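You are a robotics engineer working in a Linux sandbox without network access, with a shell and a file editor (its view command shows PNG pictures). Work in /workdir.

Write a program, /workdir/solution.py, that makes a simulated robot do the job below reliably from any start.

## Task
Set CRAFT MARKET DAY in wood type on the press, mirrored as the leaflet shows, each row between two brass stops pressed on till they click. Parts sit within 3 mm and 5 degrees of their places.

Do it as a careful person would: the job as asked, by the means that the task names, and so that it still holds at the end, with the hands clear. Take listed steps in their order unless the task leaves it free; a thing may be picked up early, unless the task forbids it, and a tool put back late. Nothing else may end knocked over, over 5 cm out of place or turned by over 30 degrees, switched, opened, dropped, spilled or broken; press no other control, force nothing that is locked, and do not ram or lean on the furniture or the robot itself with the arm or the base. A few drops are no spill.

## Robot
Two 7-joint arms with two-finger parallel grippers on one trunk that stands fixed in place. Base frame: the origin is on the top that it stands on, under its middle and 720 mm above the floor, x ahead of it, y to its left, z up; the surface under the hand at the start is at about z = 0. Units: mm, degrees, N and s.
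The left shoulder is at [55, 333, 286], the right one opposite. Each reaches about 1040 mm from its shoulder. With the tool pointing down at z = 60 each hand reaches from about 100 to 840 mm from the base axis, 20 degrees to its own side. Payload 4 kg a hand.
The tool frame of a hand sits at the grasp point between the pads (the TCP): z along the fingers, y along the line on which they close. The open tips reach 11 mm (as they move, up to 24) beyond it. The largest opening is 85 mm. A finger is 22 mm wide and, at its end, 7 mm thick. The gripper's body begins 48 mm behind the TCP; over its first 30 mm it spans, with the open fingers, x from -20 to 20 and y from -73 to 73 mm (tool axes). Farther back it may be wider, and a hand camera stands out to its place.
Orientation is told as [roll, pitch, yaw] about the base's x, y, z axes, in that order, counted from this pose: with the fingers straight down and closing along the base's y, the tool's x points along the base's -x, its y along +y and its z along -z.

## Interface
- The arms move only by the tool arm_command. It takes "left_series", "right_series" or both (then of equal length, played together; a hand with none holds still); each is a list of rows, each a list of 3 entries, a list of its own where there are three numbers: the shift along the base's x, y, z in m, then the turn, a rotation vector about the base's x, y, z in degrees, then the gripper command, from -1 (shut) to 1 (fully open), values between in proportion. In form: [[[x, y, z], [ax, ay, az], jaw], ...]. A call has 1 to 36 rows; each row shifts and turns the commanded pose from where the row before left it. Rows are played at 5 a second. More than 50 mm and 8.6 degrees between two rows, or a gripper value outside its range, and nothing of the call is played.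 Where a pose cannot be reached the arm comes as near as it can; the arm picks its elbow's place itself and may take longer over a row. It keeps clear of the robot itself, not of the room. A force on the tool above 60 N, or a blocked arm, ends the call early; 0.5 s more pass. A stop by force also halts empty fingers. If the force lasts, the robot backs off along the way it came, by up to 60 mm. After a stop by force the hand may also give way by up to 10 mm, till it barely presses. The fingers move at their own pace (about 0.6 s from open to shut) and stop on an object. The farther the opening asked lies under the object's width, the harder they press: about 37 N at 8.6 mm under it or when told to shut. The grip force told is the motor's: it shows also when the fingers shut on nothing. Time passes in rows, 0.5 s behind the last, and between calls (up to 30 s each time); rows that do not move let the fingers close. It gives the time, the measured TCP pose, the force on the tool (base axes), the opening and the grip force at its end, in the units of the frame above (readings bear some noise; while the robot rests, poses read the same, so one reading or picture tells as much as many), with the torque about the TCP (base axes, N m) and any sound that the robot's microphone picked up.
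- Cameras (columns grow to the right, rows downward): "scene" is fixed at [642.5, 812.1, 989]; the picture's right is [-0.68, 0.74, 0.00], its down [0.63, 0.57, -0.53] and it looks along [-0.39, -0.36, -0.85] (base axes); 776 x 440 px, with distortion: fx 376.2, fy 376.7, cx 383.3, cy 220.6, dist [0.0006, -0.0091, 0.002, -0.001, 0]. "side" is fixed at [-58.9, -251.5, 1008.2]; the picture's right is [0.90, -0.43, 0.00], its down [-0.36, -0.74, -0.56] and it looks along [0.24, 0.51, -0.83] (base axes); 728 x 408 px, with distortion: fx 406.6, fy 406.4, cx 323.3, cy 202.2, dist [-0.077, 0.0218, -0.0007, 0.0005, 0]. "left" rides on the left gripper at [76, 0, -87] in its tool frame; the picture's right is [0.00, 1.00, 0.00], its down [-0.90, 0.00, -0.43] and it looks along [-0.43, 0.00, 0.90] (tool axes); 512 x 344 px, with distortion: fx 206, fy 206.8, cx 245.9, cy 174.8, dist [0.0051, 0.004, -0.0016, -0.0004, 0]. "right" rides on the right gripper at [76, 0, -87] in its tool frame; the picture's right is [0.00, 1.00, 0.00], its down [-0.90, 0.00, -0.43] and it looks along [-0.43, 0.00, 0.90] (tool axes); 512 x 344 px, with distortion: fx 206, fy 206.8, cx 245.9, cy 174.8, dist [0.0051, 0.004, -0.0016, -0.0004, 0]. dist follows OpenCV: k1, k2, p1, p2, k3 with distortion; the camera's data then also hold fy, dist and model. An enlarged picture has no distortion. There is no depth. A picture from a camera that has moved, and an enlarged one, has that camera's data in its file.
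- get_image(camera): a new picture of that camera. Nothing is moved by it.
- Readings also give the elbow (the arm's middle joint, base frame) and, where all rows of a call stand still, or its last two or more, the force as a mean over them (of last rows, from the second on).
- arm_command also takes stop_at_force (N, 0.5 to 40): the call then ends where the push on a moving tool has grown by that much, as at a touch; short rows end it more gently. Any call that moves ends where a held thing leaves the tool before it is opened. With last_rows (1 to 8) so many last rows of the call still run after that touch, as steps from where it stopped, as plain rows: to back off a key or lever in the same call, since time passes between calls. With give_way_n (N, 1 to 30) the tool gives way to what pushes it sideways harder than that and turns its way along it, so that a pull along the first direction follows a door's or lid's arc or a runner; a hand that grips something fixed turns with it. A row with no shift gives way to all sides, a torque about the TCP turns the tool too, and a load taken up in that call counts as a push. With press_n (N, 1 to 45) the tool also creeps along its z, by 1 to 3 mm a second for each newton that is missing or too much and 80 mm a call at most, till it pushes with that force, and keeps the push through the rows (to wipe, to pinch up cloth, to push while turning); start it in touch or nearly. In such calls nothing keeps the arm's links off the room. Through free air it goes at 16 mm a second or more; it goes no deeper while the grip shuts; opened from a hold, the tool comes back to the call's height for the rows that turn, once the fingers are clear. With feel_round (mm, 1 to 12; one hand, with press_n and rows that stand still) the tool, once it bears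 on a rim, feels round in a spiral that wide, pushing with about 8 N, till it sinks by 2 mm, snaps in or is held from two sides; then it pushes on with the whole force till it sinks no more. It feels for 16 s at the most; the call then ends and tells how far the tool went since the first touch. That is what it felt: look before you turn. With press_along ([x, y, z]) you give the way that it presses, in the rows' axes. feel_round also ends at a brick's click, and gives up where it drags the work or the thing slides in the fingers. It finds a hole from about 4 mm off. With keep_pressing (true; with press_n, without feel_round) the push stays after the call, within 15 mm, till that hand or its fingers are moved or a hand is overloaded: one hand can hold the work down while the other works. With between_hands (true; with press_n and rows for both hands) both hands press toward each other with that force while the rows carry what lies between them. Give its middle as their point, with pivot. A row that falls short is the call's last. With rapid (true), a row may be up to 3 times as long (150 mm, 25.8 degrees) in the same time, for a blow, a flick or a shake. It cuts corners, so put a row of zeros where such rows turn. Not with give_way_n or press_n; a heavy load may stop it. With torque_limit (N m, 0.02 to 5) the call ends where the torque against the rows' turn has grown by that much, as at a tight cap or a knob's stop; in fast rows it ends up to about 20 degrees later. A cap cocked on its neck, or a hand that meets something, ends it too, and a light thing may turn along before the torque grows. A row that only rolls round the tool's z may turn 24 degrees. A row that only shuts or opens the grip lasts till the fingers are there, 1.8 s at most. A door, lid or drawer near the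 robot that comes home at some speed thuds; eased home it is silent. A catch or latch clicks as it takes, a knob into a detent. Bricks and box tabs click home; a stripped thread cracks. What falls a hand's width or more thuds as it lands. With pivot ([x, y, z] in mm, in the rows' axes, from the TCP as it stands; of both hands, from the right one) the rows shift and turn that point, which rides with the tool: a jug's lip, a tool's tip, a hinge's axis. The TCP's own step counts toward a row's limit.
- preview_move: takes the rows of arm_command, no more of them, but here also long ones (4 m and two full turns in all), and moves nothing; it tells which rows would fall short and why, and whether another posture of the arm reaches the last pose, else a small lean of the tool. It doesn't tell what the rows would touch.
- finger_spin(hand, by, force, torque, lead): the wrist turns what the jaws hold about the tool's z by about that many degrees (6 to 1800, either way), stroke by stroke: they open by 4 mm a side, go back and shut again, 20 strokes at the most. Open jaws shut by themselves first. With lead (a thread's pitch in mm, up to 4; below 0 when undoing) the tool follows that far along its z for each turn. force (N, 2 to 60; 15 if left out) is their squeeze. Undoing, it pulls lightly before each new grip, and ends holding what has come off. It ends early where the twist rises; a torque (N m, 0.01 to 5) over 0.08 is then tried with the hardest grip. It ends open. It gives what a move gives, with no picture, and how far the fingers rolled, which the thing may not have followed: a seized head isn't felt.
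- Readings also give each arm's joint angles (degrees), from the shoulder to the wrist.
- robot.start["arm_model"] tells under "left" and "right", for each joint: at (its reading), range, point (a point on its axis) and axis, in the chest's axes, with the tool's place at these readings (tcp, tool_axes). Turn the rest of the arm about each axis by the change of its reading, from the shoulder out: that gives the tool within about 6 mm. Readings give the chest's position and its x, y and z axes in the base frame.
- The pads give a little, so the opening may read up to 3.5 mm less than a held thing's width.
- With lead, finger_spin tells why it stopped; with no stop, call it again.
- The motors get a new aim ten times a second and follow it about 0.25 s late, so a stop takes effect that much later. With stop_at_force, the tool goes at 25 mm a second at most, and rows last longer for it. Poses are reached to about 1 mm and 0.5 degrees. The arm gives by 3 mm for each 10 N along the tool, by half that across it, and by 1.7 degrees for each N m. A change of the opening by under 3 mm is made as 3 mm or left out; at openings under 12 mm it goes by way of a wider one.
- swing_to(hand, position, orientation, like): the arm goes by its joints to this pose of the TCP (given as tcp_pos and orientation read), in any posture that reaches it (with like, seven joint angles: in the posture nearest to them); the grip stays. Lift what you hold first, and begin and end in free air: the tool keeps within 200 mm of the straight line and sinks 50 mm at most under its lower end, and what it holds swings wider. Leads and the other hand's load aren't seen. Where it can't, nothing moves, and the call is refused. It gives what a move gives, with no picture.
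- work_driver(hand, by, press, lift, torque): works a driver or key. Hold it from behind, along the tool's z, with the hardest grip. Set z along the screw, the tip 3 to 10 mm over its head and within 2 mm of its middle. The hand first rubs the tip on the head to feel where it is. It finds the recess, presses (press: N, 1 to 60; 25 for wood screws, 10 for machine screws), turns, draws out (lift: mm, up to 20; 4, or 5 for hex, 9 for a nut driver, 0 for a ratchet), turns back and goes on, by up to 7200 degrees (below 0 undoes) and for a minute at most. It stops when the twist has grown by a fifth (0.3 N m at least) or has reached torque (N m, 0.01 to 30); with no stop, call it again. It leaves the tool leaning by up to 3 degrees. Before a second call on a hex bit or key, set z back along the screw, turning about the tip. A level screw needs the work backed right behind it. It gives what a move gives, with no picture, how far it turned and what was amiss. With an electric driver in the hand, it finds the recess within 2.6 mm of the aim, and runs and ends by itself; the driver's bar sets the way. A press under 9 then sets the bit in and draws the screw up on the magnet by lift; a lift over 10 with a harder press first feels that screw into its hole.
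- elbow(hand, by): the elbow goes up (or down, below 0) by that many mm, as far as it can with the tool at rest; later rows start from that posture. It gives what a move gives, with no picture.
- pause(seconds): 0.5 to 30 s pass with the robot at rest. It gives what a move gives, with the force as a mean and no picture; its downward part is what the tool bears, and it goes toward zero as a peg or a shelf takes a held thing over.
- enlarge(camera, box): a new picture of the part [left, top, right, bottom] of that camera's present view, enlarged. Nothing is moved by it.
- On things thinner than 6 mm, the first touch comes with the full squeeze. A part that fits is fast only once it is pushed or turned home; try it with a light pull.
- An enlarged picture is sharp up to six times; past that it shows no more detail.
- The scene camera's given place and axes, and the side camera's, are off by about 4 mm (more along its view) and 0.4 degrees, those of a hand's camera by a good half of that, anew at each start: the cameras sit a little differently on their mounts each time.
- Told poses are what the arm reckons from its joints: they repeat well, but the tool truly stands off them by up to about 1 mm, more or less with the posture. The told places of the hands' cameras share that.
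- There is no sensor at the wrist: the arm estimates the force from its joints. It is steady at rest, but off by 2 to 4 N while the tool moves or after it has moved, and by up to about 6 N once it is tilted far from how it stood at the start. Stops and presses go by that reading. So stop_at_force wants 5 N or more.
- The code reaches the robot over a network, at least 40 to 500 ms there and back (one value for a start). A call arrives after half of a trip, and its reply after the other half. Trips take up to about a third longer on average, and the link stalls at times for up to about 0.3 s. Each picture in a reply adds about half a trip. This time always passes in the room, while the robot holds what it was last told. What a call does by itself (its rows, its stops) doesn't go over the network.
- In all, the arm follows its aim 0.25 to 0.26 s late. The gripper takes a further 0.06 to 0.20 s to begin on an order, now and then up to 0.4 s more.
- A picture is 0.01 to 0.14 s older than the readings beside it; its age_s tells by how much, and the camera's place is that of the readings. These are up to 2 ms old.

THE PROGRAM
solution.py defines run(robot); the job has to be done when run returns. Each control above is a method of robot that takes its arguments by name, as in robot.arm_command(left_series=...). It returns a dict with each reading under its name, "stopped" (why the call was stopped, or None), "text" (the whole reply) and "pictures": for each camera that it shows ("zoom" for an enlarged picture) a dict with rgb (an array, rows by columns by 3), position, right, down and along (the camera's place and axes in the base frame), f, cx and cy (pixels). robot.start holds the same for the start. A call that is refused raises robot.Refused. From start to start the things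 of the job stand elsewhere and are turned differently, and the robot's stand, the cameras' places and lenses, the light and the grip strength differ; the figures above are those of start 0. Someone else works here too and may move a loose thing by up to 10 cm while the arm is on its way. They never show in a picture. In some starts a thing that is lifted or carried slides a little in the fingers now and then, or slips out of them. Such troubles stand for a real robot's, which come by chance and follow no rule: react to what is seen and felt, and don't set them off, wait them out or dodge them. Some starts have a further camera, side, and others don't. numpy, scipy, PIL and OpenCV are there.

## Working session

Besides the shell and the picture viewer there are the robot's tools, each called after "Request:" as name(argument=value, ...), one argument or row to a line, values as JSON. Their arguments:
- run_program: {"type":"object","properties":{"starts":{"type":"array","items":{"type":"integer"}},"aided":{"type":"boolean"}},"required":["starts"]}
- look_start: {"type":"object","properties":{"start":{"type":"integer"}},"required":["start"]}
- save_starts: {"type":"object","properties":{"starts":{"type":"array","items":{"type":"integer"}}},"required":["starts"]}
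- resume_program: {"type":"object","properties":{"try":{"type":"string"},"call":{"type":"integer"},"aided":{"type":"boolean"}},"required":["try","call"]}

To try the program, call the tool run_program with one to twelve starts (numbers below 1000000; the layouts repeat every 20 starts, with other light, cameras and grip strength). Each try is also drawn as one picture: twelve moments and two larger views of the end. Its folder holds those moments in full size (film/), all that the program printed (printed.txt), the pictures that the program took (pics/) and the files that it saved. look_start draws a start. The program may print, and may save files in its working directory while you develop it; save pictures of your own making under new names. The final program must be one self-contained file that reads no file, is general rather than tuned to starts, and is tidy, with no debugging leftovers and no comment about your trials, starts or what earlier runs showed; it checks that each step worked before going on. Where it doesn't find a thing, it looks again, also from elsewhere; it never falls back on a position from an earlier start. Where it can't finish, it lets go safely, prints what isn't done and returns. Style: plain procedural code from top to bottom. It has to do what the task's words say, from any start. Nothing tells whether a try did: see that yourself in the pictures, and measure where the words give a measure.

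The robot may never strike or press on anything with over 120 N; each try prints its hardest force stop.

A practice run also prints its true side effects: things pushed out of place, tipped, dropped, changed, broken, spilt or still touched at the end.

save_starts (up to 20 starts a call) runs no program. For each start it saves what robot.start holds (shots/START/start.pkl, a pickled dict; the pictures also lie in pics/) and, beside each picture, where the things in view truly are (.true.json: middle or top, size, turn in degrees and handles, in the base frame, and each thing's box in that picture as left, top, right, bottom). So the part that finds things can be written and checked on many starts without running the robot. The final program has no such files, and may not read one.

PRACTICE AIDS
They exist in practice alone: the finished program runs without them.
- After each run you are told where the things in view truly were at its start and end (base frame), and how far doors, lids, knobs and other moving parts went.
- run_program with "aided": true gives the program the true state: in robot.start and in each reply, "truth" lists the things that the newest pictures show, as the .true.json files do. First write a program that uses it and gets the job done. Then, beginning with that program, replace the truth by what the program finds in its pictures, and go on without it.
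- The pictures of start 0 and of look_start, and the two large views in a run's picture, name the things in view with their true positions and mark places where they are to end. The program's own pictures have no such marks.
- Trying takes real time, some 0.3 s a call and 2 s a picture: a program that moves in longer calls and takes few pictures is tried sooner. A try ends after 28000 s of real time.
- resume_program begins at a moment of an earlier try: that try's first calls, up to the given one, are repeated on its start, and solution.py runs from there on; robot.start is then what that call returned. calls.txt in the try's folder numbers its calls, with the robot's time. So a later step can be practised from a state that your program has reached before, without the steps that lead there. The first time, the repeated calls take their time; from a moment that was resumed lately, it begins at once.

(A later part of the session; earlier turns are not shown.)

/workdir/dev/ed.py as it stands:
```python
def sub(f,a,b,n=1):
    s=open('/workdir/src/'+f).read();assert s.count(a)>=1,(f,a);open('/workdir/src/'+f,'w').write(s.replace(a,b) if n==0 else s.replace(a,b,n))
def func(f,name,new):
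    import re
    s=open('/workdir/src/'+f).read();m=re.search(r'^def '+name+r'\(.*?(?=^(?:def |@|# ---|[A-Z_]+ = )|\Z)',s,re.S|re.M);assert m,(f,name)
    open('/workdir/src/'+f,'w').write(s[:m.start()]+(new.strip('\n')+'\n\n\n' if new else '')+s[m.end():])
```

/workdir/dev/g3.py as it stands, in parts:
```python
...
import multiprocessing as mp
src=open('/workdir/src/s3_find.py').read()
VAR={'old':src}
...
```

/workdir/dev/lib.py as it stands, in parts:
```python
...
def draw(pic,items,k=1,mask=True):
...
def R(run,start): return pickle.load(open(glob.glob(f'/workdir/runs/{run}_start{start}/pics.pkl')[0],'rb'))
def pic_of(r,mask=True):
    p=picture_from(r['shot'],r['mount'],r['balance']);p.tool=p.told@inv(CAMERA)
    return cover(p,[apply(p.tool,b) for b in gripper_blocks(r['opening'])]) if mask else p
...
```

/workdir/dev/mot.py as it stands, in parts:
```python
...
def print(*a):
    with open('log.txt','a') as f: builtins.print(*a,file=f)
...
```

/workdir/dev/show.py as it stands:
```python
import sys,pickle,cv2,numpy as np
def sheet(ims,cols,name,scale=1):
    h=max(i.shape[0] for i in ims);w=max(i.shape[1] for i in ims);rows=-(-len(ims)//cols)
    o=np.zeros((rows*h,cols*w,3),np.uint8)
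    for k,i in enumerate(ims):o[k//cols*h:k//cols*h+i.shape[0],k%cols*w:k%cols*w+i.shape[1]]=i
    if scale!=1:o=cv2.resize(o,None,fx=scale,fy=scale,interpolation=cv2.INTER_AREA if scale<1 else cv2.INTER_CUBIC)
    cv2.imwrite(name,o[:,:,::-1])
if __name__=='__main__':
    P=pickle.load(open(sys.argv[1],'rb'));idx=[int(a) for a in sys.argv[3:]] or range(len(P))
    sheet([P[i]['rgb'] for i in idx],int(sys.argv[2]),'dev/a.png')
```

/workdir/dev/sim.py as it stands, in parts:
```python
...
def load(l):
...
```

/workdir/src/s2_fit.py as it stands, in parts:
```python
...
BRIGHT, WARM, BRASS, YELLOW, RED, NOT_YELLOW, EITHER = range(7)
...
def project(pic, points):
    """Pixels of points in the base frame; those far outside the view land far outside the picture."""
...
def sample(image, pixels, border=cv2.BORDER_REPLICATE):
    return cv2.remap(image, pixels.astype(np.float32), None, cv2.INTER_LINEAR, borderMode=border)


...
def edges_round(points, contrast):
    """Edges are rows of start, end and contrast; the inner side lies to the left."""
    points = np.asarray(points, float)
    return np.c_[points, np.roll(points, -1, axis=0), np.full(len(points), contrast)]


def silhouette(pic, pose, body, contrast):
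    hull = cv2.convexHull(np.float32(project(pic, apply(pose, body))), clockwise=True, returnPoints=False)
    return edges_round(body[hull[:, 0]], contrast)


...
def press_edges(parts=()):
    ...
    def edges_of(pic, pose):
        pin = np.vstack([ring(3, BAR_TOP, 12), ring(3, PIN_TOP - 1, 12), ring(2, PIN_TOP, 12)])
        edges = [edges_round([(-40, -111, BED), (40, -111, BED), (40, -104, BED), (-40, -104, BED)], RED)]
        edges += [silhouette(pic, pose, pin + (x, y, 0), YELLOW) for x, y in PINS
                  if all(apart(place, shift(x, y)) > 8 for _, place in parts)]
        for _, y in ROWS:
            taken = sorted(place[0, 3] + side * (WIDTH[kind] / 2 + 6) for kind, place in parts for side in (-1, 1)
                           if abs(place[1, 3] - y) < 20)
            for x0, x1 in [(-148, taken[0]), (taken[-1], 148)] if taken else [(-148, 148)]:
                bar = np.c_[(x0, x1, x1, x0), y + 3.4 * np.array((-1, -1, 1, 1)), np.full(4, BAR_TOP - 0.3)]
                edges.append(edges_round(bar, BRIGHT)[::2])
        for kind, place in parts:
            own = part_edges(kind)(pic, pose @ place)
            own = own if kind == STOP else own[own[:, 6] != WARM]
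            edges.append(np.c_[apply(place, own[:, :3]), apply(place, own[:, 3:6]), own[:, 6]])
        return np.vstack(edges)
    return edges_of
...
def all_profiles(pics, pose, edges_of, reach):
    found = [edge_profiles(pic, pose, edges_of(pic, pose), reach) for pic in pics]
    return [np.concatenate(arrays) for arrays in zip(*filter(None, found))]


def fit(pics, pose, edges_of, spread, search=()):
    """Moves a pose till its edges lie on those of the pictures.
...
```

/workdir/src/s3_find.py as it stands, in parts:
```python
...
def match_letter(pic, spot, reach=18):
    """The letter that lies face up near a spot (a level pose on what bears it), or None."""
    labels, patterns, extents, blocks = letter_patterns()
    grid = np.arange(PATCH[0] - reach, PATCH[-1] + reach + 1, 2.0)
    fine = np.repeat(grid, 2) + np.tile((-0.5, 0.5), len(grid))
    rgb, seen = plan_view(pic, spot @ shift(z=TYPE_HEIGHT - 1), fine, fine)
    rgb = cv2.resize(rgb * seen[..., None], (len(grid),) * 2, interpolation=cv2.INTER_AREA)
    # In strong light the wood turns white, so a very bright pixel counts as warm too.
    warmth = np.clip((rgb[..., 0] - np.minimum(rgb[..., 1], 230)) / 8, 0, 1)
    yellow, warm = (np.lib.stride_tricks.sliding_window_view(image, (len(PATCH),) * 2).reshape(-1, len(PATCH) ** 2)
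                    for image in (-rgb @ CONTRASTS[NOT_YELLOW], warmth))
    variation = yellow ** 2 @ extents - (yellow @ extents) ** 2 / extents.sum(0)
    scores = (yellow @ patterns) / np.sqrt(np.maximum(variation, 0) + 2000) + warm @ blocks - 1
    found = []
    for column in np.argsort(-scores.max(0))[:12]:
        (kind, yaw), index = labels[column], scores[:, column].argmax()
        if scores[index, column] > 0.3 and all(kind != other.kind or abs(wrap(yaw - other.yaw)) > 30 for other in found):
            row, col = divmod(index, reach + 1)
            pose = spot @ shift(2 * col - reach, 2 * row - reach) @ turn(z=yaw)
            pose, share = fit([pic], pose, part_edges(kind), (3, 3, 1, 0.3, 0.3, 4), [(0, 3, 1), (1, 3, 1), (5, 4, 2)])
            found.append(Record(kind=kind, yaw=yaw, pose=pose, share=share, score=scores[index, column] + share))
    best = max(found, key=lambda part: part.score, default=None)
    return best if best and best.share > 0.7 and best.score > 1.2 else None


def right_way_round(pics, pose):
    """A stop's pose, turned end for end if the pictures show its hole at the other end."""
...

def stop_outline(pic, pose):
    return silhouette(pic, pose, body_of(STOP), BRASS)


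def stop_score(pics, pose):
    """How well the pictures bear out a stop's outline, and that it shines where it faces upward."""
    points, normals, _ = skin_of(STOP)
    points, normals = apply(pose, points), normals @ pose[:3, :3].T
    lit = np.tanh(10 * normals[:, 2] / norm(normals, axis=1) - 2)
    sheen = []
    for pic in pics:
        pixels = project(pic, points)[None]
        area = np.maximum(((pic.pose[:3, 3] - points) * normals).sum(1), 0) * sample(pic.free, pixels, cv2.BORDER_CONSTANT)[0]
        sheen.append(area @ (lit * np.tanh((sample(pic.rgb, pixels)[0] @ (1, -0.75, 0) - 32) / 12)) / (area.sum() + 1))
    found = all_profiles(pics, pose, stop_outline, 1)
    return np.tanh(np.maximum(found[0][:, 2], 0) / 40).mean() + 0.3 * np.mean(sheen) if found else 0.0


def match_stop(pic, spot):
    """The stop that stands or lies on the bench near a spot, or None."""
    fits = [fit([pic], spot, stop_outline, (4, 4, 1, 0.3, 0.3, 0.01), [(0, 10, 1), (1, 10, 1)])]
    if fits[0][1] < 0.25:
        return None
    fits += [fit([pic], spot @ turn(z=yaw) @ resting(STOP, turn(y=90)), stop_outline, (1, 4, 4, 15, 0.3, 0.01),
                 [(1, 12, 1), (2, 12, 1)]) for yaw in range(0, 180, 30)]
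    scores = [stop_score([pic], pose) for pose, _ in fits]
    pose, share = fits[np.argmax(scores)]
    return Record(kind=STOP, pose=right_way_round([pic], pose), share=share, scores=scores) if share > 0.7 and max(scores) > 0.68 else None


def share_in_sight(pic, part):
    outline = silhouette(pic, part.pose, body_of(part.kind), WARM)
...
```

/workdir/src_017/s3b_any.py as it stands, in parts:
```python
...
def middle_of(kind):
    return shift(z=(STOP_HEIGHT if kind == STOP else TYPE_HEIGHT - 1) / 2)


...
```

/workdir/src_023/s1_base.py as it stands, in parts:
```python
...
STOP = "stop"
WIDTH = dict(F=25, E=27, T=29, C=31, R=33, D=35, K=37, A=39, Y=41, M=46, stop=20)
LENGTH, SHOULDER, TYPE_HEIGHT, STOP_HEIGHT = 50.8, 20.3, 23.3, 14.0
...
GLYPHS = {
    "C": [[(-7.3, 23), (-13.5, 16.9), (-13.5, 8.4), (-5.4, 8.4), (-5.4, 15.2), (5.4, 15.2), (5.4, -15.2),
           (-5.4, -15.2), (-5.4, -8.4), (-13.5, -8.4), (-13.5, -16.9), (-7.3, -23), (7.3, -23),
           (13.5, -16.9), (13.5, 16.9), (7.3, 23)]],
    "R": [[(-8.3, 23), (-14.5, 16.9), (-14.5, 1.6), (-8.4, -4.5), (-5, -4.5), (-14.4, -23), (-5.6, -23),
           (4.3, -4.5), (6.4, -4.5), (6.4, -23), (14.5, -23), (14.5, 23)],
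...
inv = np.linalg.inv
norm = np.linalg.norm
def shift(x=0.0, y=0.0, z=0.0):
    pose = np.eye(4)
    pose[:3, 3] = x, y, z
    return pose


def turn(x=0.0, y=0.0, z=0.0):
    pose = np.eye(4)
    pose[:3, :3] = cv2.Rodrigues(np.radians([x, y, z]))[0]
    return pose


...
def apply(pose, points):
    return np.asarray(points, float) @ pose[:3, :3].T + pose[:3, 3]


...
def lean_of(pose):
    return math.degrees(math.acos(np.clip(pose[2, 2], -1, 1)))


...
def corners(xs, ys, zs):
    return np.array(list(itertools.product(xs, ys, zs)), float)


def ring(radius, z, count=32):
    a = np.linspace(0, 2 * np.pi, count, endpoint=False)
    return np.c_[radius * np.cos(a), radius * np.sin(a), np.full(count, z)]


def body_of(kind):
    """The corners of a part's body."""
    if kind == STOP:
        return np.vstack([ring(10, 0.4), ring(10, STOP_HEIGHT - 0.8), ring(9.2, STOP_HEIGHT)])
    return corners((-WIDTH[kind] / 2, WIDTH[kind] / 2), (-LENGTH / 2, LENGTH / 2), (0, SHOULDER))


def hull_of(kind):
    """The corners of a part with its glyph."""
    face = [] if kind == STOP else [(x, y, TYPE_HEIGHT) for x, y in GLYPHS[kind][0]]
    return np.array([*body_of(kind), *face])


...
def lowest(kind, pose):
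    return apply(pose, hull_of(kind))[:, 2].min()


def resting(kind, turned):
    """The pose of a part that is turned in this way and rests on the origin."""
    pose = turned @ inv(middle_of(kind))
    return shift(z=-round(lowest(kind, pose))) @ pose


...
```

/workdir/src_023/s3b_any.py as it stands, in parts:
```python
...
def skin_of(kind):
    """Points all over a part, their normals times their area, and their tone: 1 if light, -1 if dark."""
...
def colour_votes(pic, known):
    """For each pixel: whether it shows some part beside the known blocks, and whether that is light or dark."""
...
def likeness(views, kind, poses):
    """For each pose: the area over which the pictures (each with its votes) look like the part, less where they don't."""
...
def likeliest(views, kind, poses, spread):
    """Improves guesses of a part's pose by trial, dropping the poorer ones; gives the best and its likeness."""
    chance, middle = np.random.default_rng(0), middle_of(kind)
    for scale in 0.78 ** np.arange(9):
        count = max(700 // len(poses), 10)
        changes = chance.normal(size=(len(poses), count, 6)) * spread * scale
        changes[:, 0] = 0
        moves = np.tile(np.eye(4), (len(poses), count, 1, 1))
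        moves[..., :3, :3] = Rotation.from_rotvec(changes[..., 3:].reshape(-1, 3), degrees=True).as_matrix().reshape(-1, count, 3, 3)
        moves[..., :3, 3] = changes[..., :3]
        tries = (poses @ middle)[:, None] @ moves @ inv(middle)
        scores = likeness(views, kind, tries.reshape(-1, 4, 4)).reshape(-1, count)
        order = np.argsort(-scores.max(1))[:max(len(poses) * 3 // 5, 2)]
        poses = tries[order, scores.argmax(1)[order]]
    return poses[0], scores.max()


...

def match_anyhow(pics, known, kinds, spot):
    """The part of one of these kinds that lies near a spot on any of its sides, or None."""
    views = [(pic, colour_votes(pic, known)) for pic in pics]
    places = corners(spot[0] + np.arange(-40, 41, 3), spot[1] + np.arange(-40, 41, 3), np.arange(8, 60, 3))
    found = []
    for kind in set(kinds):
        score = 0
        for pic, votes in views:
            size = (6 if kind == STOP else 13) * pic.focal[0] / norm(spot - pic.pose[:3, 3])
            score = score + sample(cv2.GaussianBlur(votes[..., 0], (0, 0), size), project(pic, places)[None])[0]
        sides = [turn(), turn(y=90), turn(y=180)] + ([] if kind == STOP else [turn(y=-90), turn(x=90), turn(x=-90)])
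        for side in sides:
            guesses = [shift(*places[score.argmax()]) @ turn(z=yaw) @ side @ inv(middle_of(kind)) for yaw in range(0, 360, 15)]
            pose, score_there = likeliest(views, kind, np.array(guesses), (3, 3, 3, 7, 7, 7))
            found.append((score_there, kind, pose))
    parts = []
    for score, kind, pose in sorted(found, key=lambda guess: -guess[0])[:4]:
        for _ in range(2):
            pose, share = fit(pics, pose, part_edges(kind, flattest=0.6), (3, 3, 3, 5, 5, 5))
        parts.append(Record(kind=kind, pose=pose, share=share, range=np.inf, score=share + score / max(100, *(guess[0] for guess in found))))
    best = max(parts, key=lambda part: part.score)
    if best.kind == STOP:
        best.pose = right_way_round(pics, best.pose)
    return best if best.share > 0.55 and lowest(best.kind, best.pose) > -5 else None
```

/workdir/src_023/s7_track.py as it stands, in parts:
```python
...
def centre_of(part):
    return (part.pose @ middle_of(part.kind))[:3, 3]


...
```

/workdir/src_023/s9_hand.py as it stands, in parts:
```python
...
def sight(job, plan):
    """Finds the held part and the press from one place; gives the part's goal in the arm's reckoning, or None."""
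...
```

View /workdir/dev/a.png

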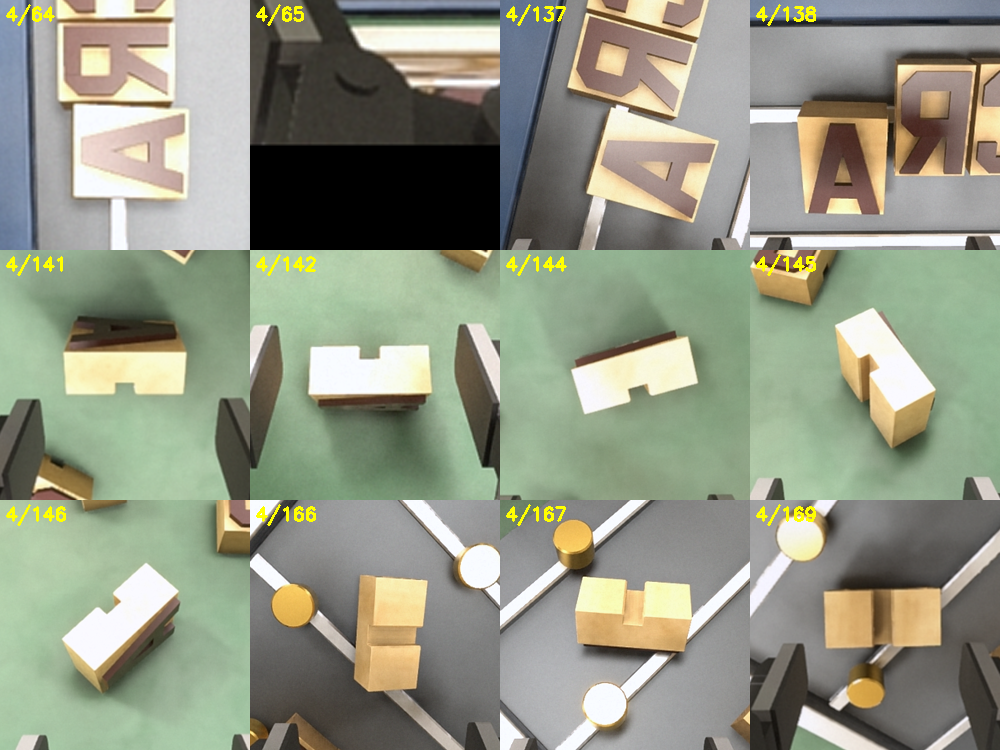

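```bash
cd /workdir && cat > /tmp/e3.py <<'E'
import sys;sys.path.insert(0,'/workdir/dev')
from ed import *
func('s2_fit.py','part_edges','''
def glyph_edges(kind, eye):
    edges = []
    for outline in GLYPHS[kind]:
        face = edges_round(np.c_[outline, np.full(len(outline), TYPE_HEIGHT)], NOT_YELLOW)
        wall_seen = np.cross(face[:, 3:6] - face[:, :3], eye - face[:, :3])[:, 2] < 0
        face[wall_seen, 2] = face[wall_seen, 5] = SHOULDER
        edges.append(face)
    return edges


def part_edges(kind, stop_contrast=BRASS):
    """The outline of a part, and what is seen on its top."""
    def edges_of(pic, pose):
        eye = apply(inv(pose), pic.pose[:3, 3])
        if kind == STOP:
            end = ring(9.2, STOP_HEIGHT) if eye[2] > STOP_HEIGHT / 2 else ring(9.6, 0)
            return np.vstack([silhouette(pic, pose, body_of(kind), stop_contrast), edges_round(end, EITHER)])
        if eye[2] < TYPE_HEIGHT:
            return silhouette(pic, pose, hull_of(kind), WARM)
        return np.vstack([silhouette(pic, pose, body_of(kind), WARM)] + glyph_edges(kind, eye))
    return edges_of


def stop_outline(pic, pose):
    return silhouette(pic, pose, body_of(STOP), BRASS)


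def stray_edges(kind):
    """The edges of a part that may lie on any side: for a letter, those of all its faces that are in sight."""
    x, y = WIDTH[kind] / 2, LENGTH / 2
    flank = [(-y, 0), (-4.5, 0), (-4.5, 5), (4.5, 5), (4.5, 0), (y, 0), (y, SHOULDER), (-y, SHOULDER)]

    def edges_of(pic, pose):
        eye, faces, glyph = apply(inv(pose), pic.pose[:3, 3]), [], []
        for side in (-1, 1):
            if side * eye[0] > x:
                faces.append([(side * x, *corner) for corner in flank])
            if side * eye[1] > y:
                faces.append([(-x, side * y, 0), (x, side * y, 0), (x, side * y, SHOULDER), (-x, side * y, SHOULDER)])
            if eye[2] < 0:
                faces.append([(-x, side * 4.5, 0), (x, side * 4.5, 0), (x, side * y, 0), (-x, side * y, 0)])
        # Seen at a flat angle, the glyph hides the far edges of the top.
        if eye[2] - TYPE_HEIGHT > 0.6 * norm(eye) or not faces:
            faces.append([(-x, -y, SHOULDER), (x, -y, SHOULDER), (x, y, SHOULDER), (-x, y, SHOULDER)])
            glyph = glyph_edges(kind, eye)
        edges = np.vstack([edges_round(face, EITHER) for face in faces])
        _, once = np.unique(edges[:, :3] + edges[:, 3:6], axis=0, return_index=True)
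        return np.vstack([edges[once]] + glyph)
    return stop_outline if kind == STOP else edges_of


def edges_at(place, edges_of):
    """The edges of something that lies at this place in the frame that is fitted."""
    def moved(pic, pose):
        own = edges_of(pic, pose @ place)
        return np.c_[apply(place, own[:, :3]), apply(place, own[:, 3:6]), own[:, 6]]
    return moved
''')
sub('s2_fit.py','''            own = part_edges(kind)(pic, pose @ place)
            own = own if kind == STOP else own[own[:, 6] != WARM]
            edges.append(np.c_[apply(place, own[:, :3]), apply(place, own[:, 3:6]), own[:, 6]])
''','''            own = edges_at(place, part_edges(kind))(pic, pose)
            edges.append(own[own[:, 6] != WARM])
''')
s=open('/workdir/src/s2_fit.py').read().rstrip('\n')+'''


def fit_level(pics, kind, pose, reach, swivel):
    """Fits a part that may have moved over the surface on which it lies."""
    level = shift(*(pose @ middle_of(kind))[:3, 3])
    moved, share = fit(pics, level, edges_at(inv(level) @ pose, stray_edges(kind)), (4, 4, 0.7, 0.3, 0.3, swivel),
                       [(0, reach, 1), (1, reach, 1)])
    return moved @ inv(level) @ pose, share


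def sharpness(pics, kind, pose):
    """How strongly the pictures show the edges of a part just where they should be, from 0 to 1."""
    found = all_profiles(pics, pose, stray_edges(kind), 1)
    return np.tanh(np.maximum(found[0][:, 2], 0) / 40).mean() if found else 0.0


'''
open('/workdir/src/s2_fit.py','w').write(s)
func('s3_find.py','stop_outline','')
func('s3_find.py','stop_score','''
def sheen(pic, pose):
    """How well a picture bears out that a stop in this pose shines where it faces upward, and only there."""
    points, normals, _ = skin_of(STOP)
    points, normals = apply(pose, points), normals @ pose[:3, :3].T
    pixels = project(pic, points)[None]
    area = np.maximum(((pic.pose[:3, 3] - points) * normals).sum(1), 0) * sample(pic.free, pixels, cv2.BORDER_CONSTANT)[0]
    upward = np.tanh(10 * normals[:, 2] / norm(normals, axis=1) - 2)
    shining = np.tanh((sample(pic.rgb, pixels)[0] @ (1, -0.75, 0) - 32) / 12)
    return area @ (upward * shining) / (area.sum() + 1)
''')
func('s3_find.py','match_stop','''
def match_stop(pic, spot):
    """The stop that stands or lies on the bench near a spot, or None."""
    fits = [fit_level([pic], STOP, spot, 10, 0.01)]
    if fits[0][1] > 0.25:
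        fits += [fit_level([pic], STOP, spot @ turn(z=yaw) @ resting(STOP, turn(y=90)), 12, 15) for yaw in range(0, 180, 30)]
    scores = [sharpness([pic], STOP, pose) + 0.3 * sheen(pic, pose) for pose, _ in fits]
    pose, share = fits[np.argmax(scores)]
    # From afar it is hard to tell that a stop lies on its side.
    if share < 0.6 or max(scores) < 0.68 or (lean_of(pose) > 45 and norm((pic.pose - pose)[:3, 3]) > 240):
        return None
    return Record(kind=STOP, pose=right_way_round([pic], pose), share=share)
''')
func('s3b_any.py','match_anyhow','''
def match_anyhow(pics, known, kinds, spot):
    """The part of one of these kinds that lies near a spot on any of its sides, or None."""
    views = [(pic, colour_votes(pic, known)) for pic in pics]
    places = corners(spot[0] + np.arange(-40, 41, 3), spot[1] + np.arange(-40, 41, 3), np.arange(8, 60, 3))
    parts = []
    for kind in sorted(set(kinds)):
        score = 0
        for pic, votes in views:
            size = (6 if kind == STOP else 13) * pic.focal[0] / norm(spot - pic.pose[:3, 3])
            score = score + sample(cv2.GaussianBlur(votes[..., 0], (0, 0), size), project(pic, places)[None])[0]
        sides = [turn(), turn(y=90), turn(y=180)] + ([] if kind == STOP else [turn(y=-90), turn(x=90), turn(x=-90)])
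        for side in sides:
            guesses = [shift(*places[score.argmax()]) @ turn(z=yaw) @ side @ inv(middle_of(kind)) for yaw in range(0, 360, 15)]
            pose = first = likeliest(views, kind, np.array(guesses), (3, 3, 3, 7, 7, 7))
            for _ in range(3):
                pose, share = fit(pics, pose, stray_edges(kind), (3, 3, 3, 6, 6, 6))
            parts.append(Record(kind=kind, pose=pose, first=first, share=share, range=np.inf, sharp=sharpness(pics, kind, pose),
                                like=likeness(views, kind, pose[None])[0]))
    return parts
''')
sub('s3b_any.py','    return poses[0], scores.max()','    return poses[0]')
sub('s3b_any.py','gives the best and its likeness','gives the best')
E
python3 /tmp/e3.py
cat > dev/k5.py <<'E'
import os;os.environ['OMP_NUM_THREADS']='1'
exec(open('/workdir/dev/lib.py').read())
import multiprocessing as mp
cv2.setNumThreads(1)
def crop(pic,q,items,half=45,size=150):
    c=project(pic,q);k=size/2/(half*pic.focal[0]/norm(pic.pose[:3,3]-q));M=np.array([[k,0,size/2-k*c[0]],[0,k,size/2-k*c[1]]])
    z=Record(**vars(pic));z.rgb=cv2.warpAffine(pic.rgb,M,(size,size),flags=cv2.INTER_CUBIC);z.focal=pic.focal*k;z.centre=pic.centre*k+M[:,2];return draw(z,items,mask=False)
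def work(f):
    run,s=f.split('/')[1].split('_start');P=R(run,s);out=[]
    for n,(idx,known,kinds,spot,r) in enumerate(pickle.load(open(f,'rb'))):
        pics=[pic_of(P[i]) for i in idx];t=time.time();parts=match_anyhow(pics,known,kinds,spot);dt=time.time()-t
        for p in parts: p.ims=[crop(pic,centre_of(p),[(p.pose,(part_edges(STOP) if p.kind==STOP else stray_edges(p.kind))(pic,p.pose),(255,0,0))],45 if p.kind!=STOP else 25) for pic in pics]
        out.append(dict(key=(run,s,n),kinds=kinds,parts=parts,old=r,dt=dt))
    return out
if __name__=='__main__':
    O=sum(mp.Pool(2).map(work,sorted(glob.glob('runs/*/any.pkl')),chunksize=1),[]);pickle.dump(O,open('dev/any2.pkl','wb'))
    for o in O:
        ps=sorted(o['parts'],key=lambda p:-p.sharp)
        print(*o['key'],''.join(k[0] for k in o['kinds']),' | '.join(f"{p.kind[0]} {lean_of(p.pose):3.0f} {p.share:.2f} {p.sharp:.2f} {p.like:4.0f}" for p in ps[:4]),f"{o['dt']:.0f}s")
E
time python3 dev/k5.py
```

```text
018 41 0 C C  11 0.94 0.63 2709 | C  11 0.94 0.63 2709 | C 169 0.71 0.56 1597 | C  89 0.60 0.48 1534 5s
018 41 1 s s  95 0.70 0.60  455 | s 167 0.44 0.41  334 | s  12 0.45 0.40  442 1s
018 45 0 DAY A   1 0.98 0.67  552 | A 179 0.70 0.63  167 | D  90 0.62 0.58  -60 | D  90 0.60 0.57  -50 17s
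022 56 0 A A   9 0.88 0.67 2704 | A   9 0.88 0.67 2704 | A 168 0.61 0.54 1714 | A 133 0.44 0.39 1661 6s
022 56 1 R R 175 0.16 0.16 2046 | R 126 0.14 0.15 1872 | R  43 0.12 0.14 1810 | R 135 0.12 0.13 1984 5s
022 56 2 R R 106 0.17 0.20 1837 | R 128 0.12 0.13 2018 | R 132 0.10 0.12 1909 | R 158 0.09 0.10 2001 5s
022 56 3 R R  44 0.08 0.09 2034 | R 159 0.07 0.08 2201 | R 135 0.06 0.07 2022 | R 132 0.05 0.07 2164 5s
022 56 4 R R 108 0.19 0.19 1757 | R 108 0.19 0.19 1757 | R 160 0.18 0.18 1933 | R 114 0.18 0.18 1849 5s
022 56 5 R R 108 0.30 0.30 1995 | R  43 0.16 0.16 2146 | R 162 0.14 0.14 2361 | R 128 0.13 0.14 2375 5s
022 56 6 R R 141 0.15 0.16 2992 | R 155 0.13 0.13 3046 | R  53 0.11 0.12 2795 | R 140 0.09 0.11 3154 5s
022 57 0 R R 179 0.92 0.76 2834 | R 179 0.92 0.76 2834 | R 116 0.46 0.39 2629 | R 116 0.46 0.39 2629 5s
022 57 1 R R  89 0.82 0.65  911 | R  89 0.82 0.65  911 | R 178 0.48 0.41  526 | R  89 0.49 0.39  830 5s
022 57 2 R R  90 0.70 0.62  869 | R  90 0.70 0.62  869 | R  89 0.46 0.40  799 | R  89 0.46 0.40  799 5s
022 58 0 s s 172 0.80 0.54  492 | s   9 0.81 0.53  634 | s  71 0.50 0.39  592 1s
023 0 0 ss s  20 0.86 0.64  662 | s  54 0.64 0.49  650 | s 130 0.54 0.43  578 1s
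023 0 1 sC C  32 0.96 0.70 2716 | C  32 0.96 0.70 2716 | C  32 0.87 0.63 2449 | C 148 0.74 0.55 1558 6s
023 0 2 sF s 178 0.81 0.54  505 | s   3 0.81 0.54  636 | s  76 0.47 0.37  596 | F  66 0.32 0.32  457 5s
023 0 3 F F  85 0.61 0.61 1707 | F  88 0.50 0.50 1681 | F 176 0.45 0.42 1580 | F 149 0.35 0.36 1216 4s
023 0 4 F F 137 0.13 0.16  876 | F 160 0.09 0.11 1065 | F 120 0.10 0.11  998 | F 115 0.08 0.10 1142 4s
023 0 5 F F  60 0.17 0.17  918 | F 120 0.15 0.15  822 | F 124 0.12 0.14  775 | F 150 0.11 0.13  782 5s
023 0 6 F F  90 0.10 0.12  980 | F 134 0.07 0.09 1140 | F  24 0.09 0.08 1186 | F 120 0.09 0.08  963 5s
023 0 7 F F 115 0.13 0.14  771 | F 159 0.13 0.14  788 | F 102 0.14 0.14  840 | F 125 0.13 0.13  852 4s
023 0 8 F F  98 0.53 0.50 1247 | F  98 0.54 0.50 1247 | F 171 0.44 0.39 1159 | F  89 0.33 0.31  925 4s
023 0 9 F F 110 0.15 0.15 1011 | F 104 0.11 0.13 1015 | F 155 0.11 0.12 1004 | F   8 0.10 0.11 1094 4s
023 0 10 F F 132 0.17 0.16  555 | F 158 0.13 0.13  582 | F 117 0.12 0.13  603 | F  98 0.11 0.12  572 5s
023 0 11 F F  86 0.57 0.53 1593 | F  98 0.53 0.51 1548 | F 172 0.41 0.39 1456 | F  89 0.33 0.35 1276 5s
023 1 0 ss s   1 0.82 0.59  657 | s 179 0.76 0.58  531 | s  68 0.66 0.47  659 1s
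023 1 1 s s  90 0.81 0.64  573 | s  22 0.47 0.42  578 | s 156 0.50 0.42  466 1s
023 1 2 s s  87 0.80 0.62  503 | s   5 0.34 0.34  466 | s 175 0.34 0.34  339 1s
023 1 3 s s  91 0.83 0.63  479 | s   5 0.47 0.37  429 | s 174 0.47 0.37  312 1s
023 1 4 s s  91 0.75 0.61  517 | s 177 0.44 0.37  357 | s   0 0.44 0.37  511 1s
023 1 5 s s  87 0.83 0.58  527 | s  11 0.37 0.32  490 | s 170 0.38 0.32  384 1s
023 1 6 s s  93 0.78 0.60  474 | s 167 0.36 0.33  303 | s  14 0.37 0.33  395 1s
023 1 7 s s  87 0.82 0.60  502 | s 166 0.38 0.34  335 | s  16 0.36 0.34  437 1s
023 1 8 s s  85 0.88 0.64  552 | s 162 0.44 0.40  334 | s  19 0.46 0.40  452 1s
023 1 9 s s  85 0.86 0.63  559 | s  16 0.53 0.42  467 | s 165 0.54 0.42  344 1s
023 4 0 s s  88 0.71 0.58  361 | s   6 0.38 0.36  319 | s 174 0.41 0.35  228 1s
023 4 1 s s  88 0.73 0.60  388 | s   7 0.39 0.36  321 | s 174 0.43 0.35  230 1s
023 4 2 s s  88 0.70 0.57  417 | s   4 0.39 0.35  330 | s 178 0.40 0.34  253 1s
023 4 3 C C   0 0.84 0.66 2863 | C 178 0.62 0.55 1728 | C  60 0.61 0.54 1895 | C 178 0.62 0.54 1722 5s
023 4 4 A A  18 0.14 0.12 1533 | A  70 0.09 0.09 1667 | A 176 0.07 0.07 1690 | A  94 0.05 0.06 1582 6s
023 4 5 AA A  89 0.68 0.65 2155 | A  89 0.68 0.65 2155 | A  87 0.31 0.31 1668 | A  87 0.30 0.31 1667 6s
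023 4 6 A A   5 0.77 0.59 3460 | A 174 0.52 0.47 2191 | A 177 0.51 0.43 2212 | A 131 0.40 0.38 2155 6s
023 4 7 A A  89 0.76 0.66 1412 | A  89 0.76 0.66 1407 | A  92 0.37 0.31 1053 | A  92 0.37 0.31 1050 6s
023 4 8 A A 119 0.18 0.13 1685 | A 176 0.17 0.12 1682 | A 119 0.10 0.10 1626 | A  94 0.06 0.07 1663 6s
023 4 9 FA F 157 0.78 0.65 2374 | F  23 0.58 0.48 2296 | A 103 0.54 0.42 2500 | A 103 0.54 0.42 2500 11s
023 4 10 FA A  89 0.81 0.68 1720 | A  89 0.81 0.68 1720 | F  89 0.71 0.62 1356 | F  90 0.44 0.38 1761 11s
023 4 11 FA A  90 0.71 0.63 1778 | A  90 0.71 0.63 1780 | F  89 0.65 0.57 1548 | F  89 0.65 0.57 1565 10s
023 4 12 FA A 129 0.10 0.11 2545 | F 127 0.08 0.10 1999 | F 113 0.09 0.10 1955 | A 140 0.07 0.09 2370 11s
023 4 13 FA F  95 0.21 0.22 2132 | F 177 0.22 0.22 2055 | F 124 0.20 0.21 1952 | A 177 0.18 0.19 2837 11s
023 4 14 FA A  90 0.75 0.64 1462 | A  90 0.75 0.64 1460 | F  94 0.55 0.52 1414 | F  94 0.55 0.52 1415 10s
023 4 15 FA F 180 0.84 0.72 1400 | F  87 0.52 0.48 1367 | A 180 0.56 0.46 1118 | F   0 0.51 0.45 1175 10s
023 6 0 s s 158 0.84 0.61  567 | s  22 0.83 0.61  670 | s  48 0.66 0.47  652 1s
023 6 1 s s  89 0.86 0.59  523 | s 169 0.34 0.31  440 | s   8 0.34 0.30  550 1s
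023 6 2 s s  91 0.78 0.55  506 | s  14 0.40 0.38  393 | s 168 0.48 0.37  316 1s
023 6 3 s s  88 0.80 0.57  486 | s  14 0.43 0.36  419 | s 168 0.38 0.35  356 1s
023 6 4 s s  90 0.78 0.58  509 | s 168 0.38 0.35  389 | s  10 0.35 0.35  513 1s
023 6 5 s s  89 0.85 0.59  471 | s  10 0.30 0.34  487 | s 169 0.42 0.34  401 1s
023 6 6 s s  89 0.78 0.58  499 | s 171 0.40 0.34  394 | s  11 0.42 0.34  509 1s
023 6 7 s s  89 0.80 0.58  453 | s   9 0.35 0.33  496 | s 169 0.35 0.33  365 1s
023 6 8 s s  89 0.83 0.58  499 | s 167 0.38 0.34  388 | s  11 0.37 0.33  518 1s
real	2m45.467s
user	4m2.581s
sys	0m12.293s
```

```bash
cd /workdir && cat > dev/k6.py <<'E'
exec(open('/workdir/dev/lib.py').read())
O={o['key']:o for o in pickle.load(open('dev/any2.pkl','rb'))};ims=[]
for run,s,n,k in eval(sys.argv[1]):
    p=sorted(O[run,str(s),n]['parts'],key=lambda p:-getattr(p,'score',p.sharp))[k]
    for im in (p.ims+[p.ims[0]*0])[:3]: im=im.copy();cv2.putText(im,f'{s}/{n} {p.kind} {lean_of(p.pose):.0f} {p.share:.2f}',(2,12),0,.4,(255,255,0));ims.append(im)
sheet(ims,9,'dev/a.png')
E
python3 dev/k6.py "[('023',0,3,0),('023',0,8,0),('023',0,11,0),('023',4,9,0),('023',4,10,0),('023',4,15,0),('023',4,5,0),('023',4,6,0),('022',57,2,0),('023',0,0,0),('023',6,0,0),('018',41,1,0)]"
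```

```text
(no output)
```

View /workdir/dev/a.png

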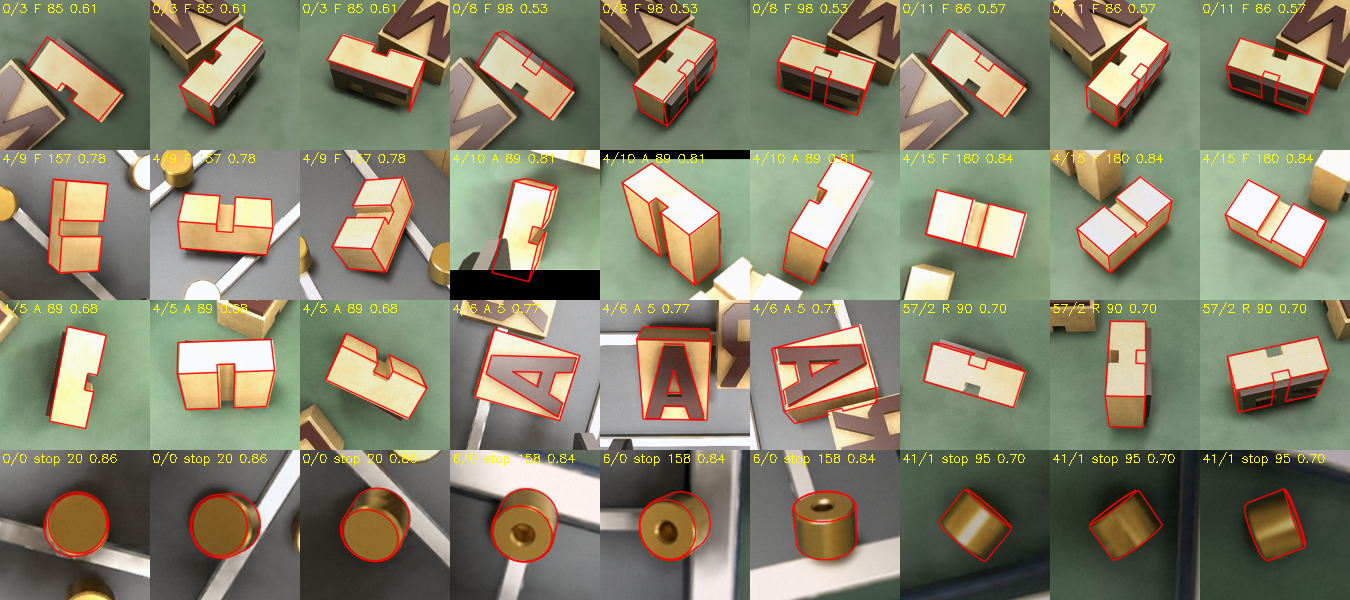

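```bash
cd /workdir && cat > /tmp/e4.py <<'E'
import sys;sys.path.insert(0,'/workdir/dev')
from ed import *
func('s3b_any.py','match_anyhow','''
def laid_flat(kind, pose):
    """The nearest pose in which a part rests on the bench with one of its faces."""
    middle = pose @ middle_of(kind)
    ups = np.vstack([np.eye(3), -np.eye(3)]) if kind != STOP else np.array([(0, 0, 1), (0, 0, -1), (*pose[2, :2], 0)])
    up = pose[:3, :3] @ ups[np.argmax(ups @ pose[2, :3])]
    levelled = np.eye(4)
    levelled[:3, :3] = Rotation.align_vectors([(0, 0, 1)], [up])[0].as_matrix() @ pose[:3, :3]
    return shift(*middle[:2, 3]) @ resting(kind, levelled)


def match_anyhow(pics, known, kinds, spot):
    """The part of one of these kinds that lies near a spot on any of its sides, or None."""
    views = [(pic, colour_votes(pic, known)) for pic in pics]
    places = corners(spot[0] + np.arange(-40, 41, 3), spot[1] + np.arange(-40, 41, 3), np.arange(8, 60, 3))

    def fitted(kind, pose, flat=False):
        for _ in range(3):
            pose, share = fit_level(pics, kind, pose, 1, 5) if flat else fit(pics, pose, stray_edges(kind), (3, 3, 3, 6, 6, 6))
        return Record(kind=kind, pose=pose, share=share, range=np.inf, score=sharpness(pics, kind, pose) + 0.02 * flat)

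    parts = []
    for kind in sorted(set(kinds)):
        warmth = 0
        for pic, votes in views:
            size = (6 if kind == STOP else 13) * pic.focal[0] / norm(spot - pic.pose[:3, 3])
            warmth = warmth + sample(cv2.GaussianBlur(votes[..., 0], (0, 0), size), project(pic, places)[None])[0]
        for side in [turn(), turn(y=90)] + ([] if kind == STOP else [turn(y=180), turn(y=-90), turn(x=90), turn(x=-90)]):
            guesses = [shift(*places[warmth.argmax()]) @ turn(z=yaw) @ side @ inv(middle_of(kind)) for yaw in range(0, 360, 15)]
            parts.append(fitted(kind, likeliest(views, kind, np.array(guesses), (3, 3, 3, 7, 7, 7))))
    likes = np.array([likeness(views, part.kind, part.pose[None])[0] for part in parts])
    best = parts[np.argmax([part.score for part in parts] + 0.3 * likes / max(100, *likes))]
    # The colours hardly tell which way round a block lies; its groove and its glyph do.
    kind, middle = best.kind, shift(z=SHOULDER / 2)
    poses = [best.pose @ middle @ turn(*flip) @ inv(middle) for flip in 180 * np.eye(3) if kind != STOP] + [best.pose]
    parts = [fitted(kind, pose) for pose in poses]
    parts += [fitted(kind, laid_flat(kind, pose), True) for pose in poses if lowest(kind, pose) < 6]
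    best = max(parts, key=lambda part: part.score)
    if kind == STOP:
        best.pose = right_way_round(pics, best.pose)
    return best if best.share > 0.5 and lowest(kind, best.pose) > -5 else None
''')
E
python3 /tmp/e4.py
sed -i 's/parts=match_anyhow(pics,known,kinds,spot);dt/parts=list(filter(None,[match_anyhow(pics,known,kinds,spot)]));dt/; s/key=lambda p:-p.sharp/key=lambda p:-p.score/; s/{p.sharp:.2f} {p.like:4.0f}/{p.score:.2f} low {lowest(p.kind,p.pose):.1f}/' dev/k5.py; sed -i "s/-getattr(p,'score',p.sharp)/-p.score/" dev/k6.py
time python3 dev/k5.py | awk 'NF>5' | paste - - | column -t -s$'\t'; python3 dev/k6.py "[('023',0,3,0),('023',0,8,0),('023',0,11,0),('022',57,2,0),('022',57,1,0),('023',4,11,0)]"
```

```text
bash: column: command not found

real	2m51.854s
user	4m14.125s
sys	0m12.130s
```

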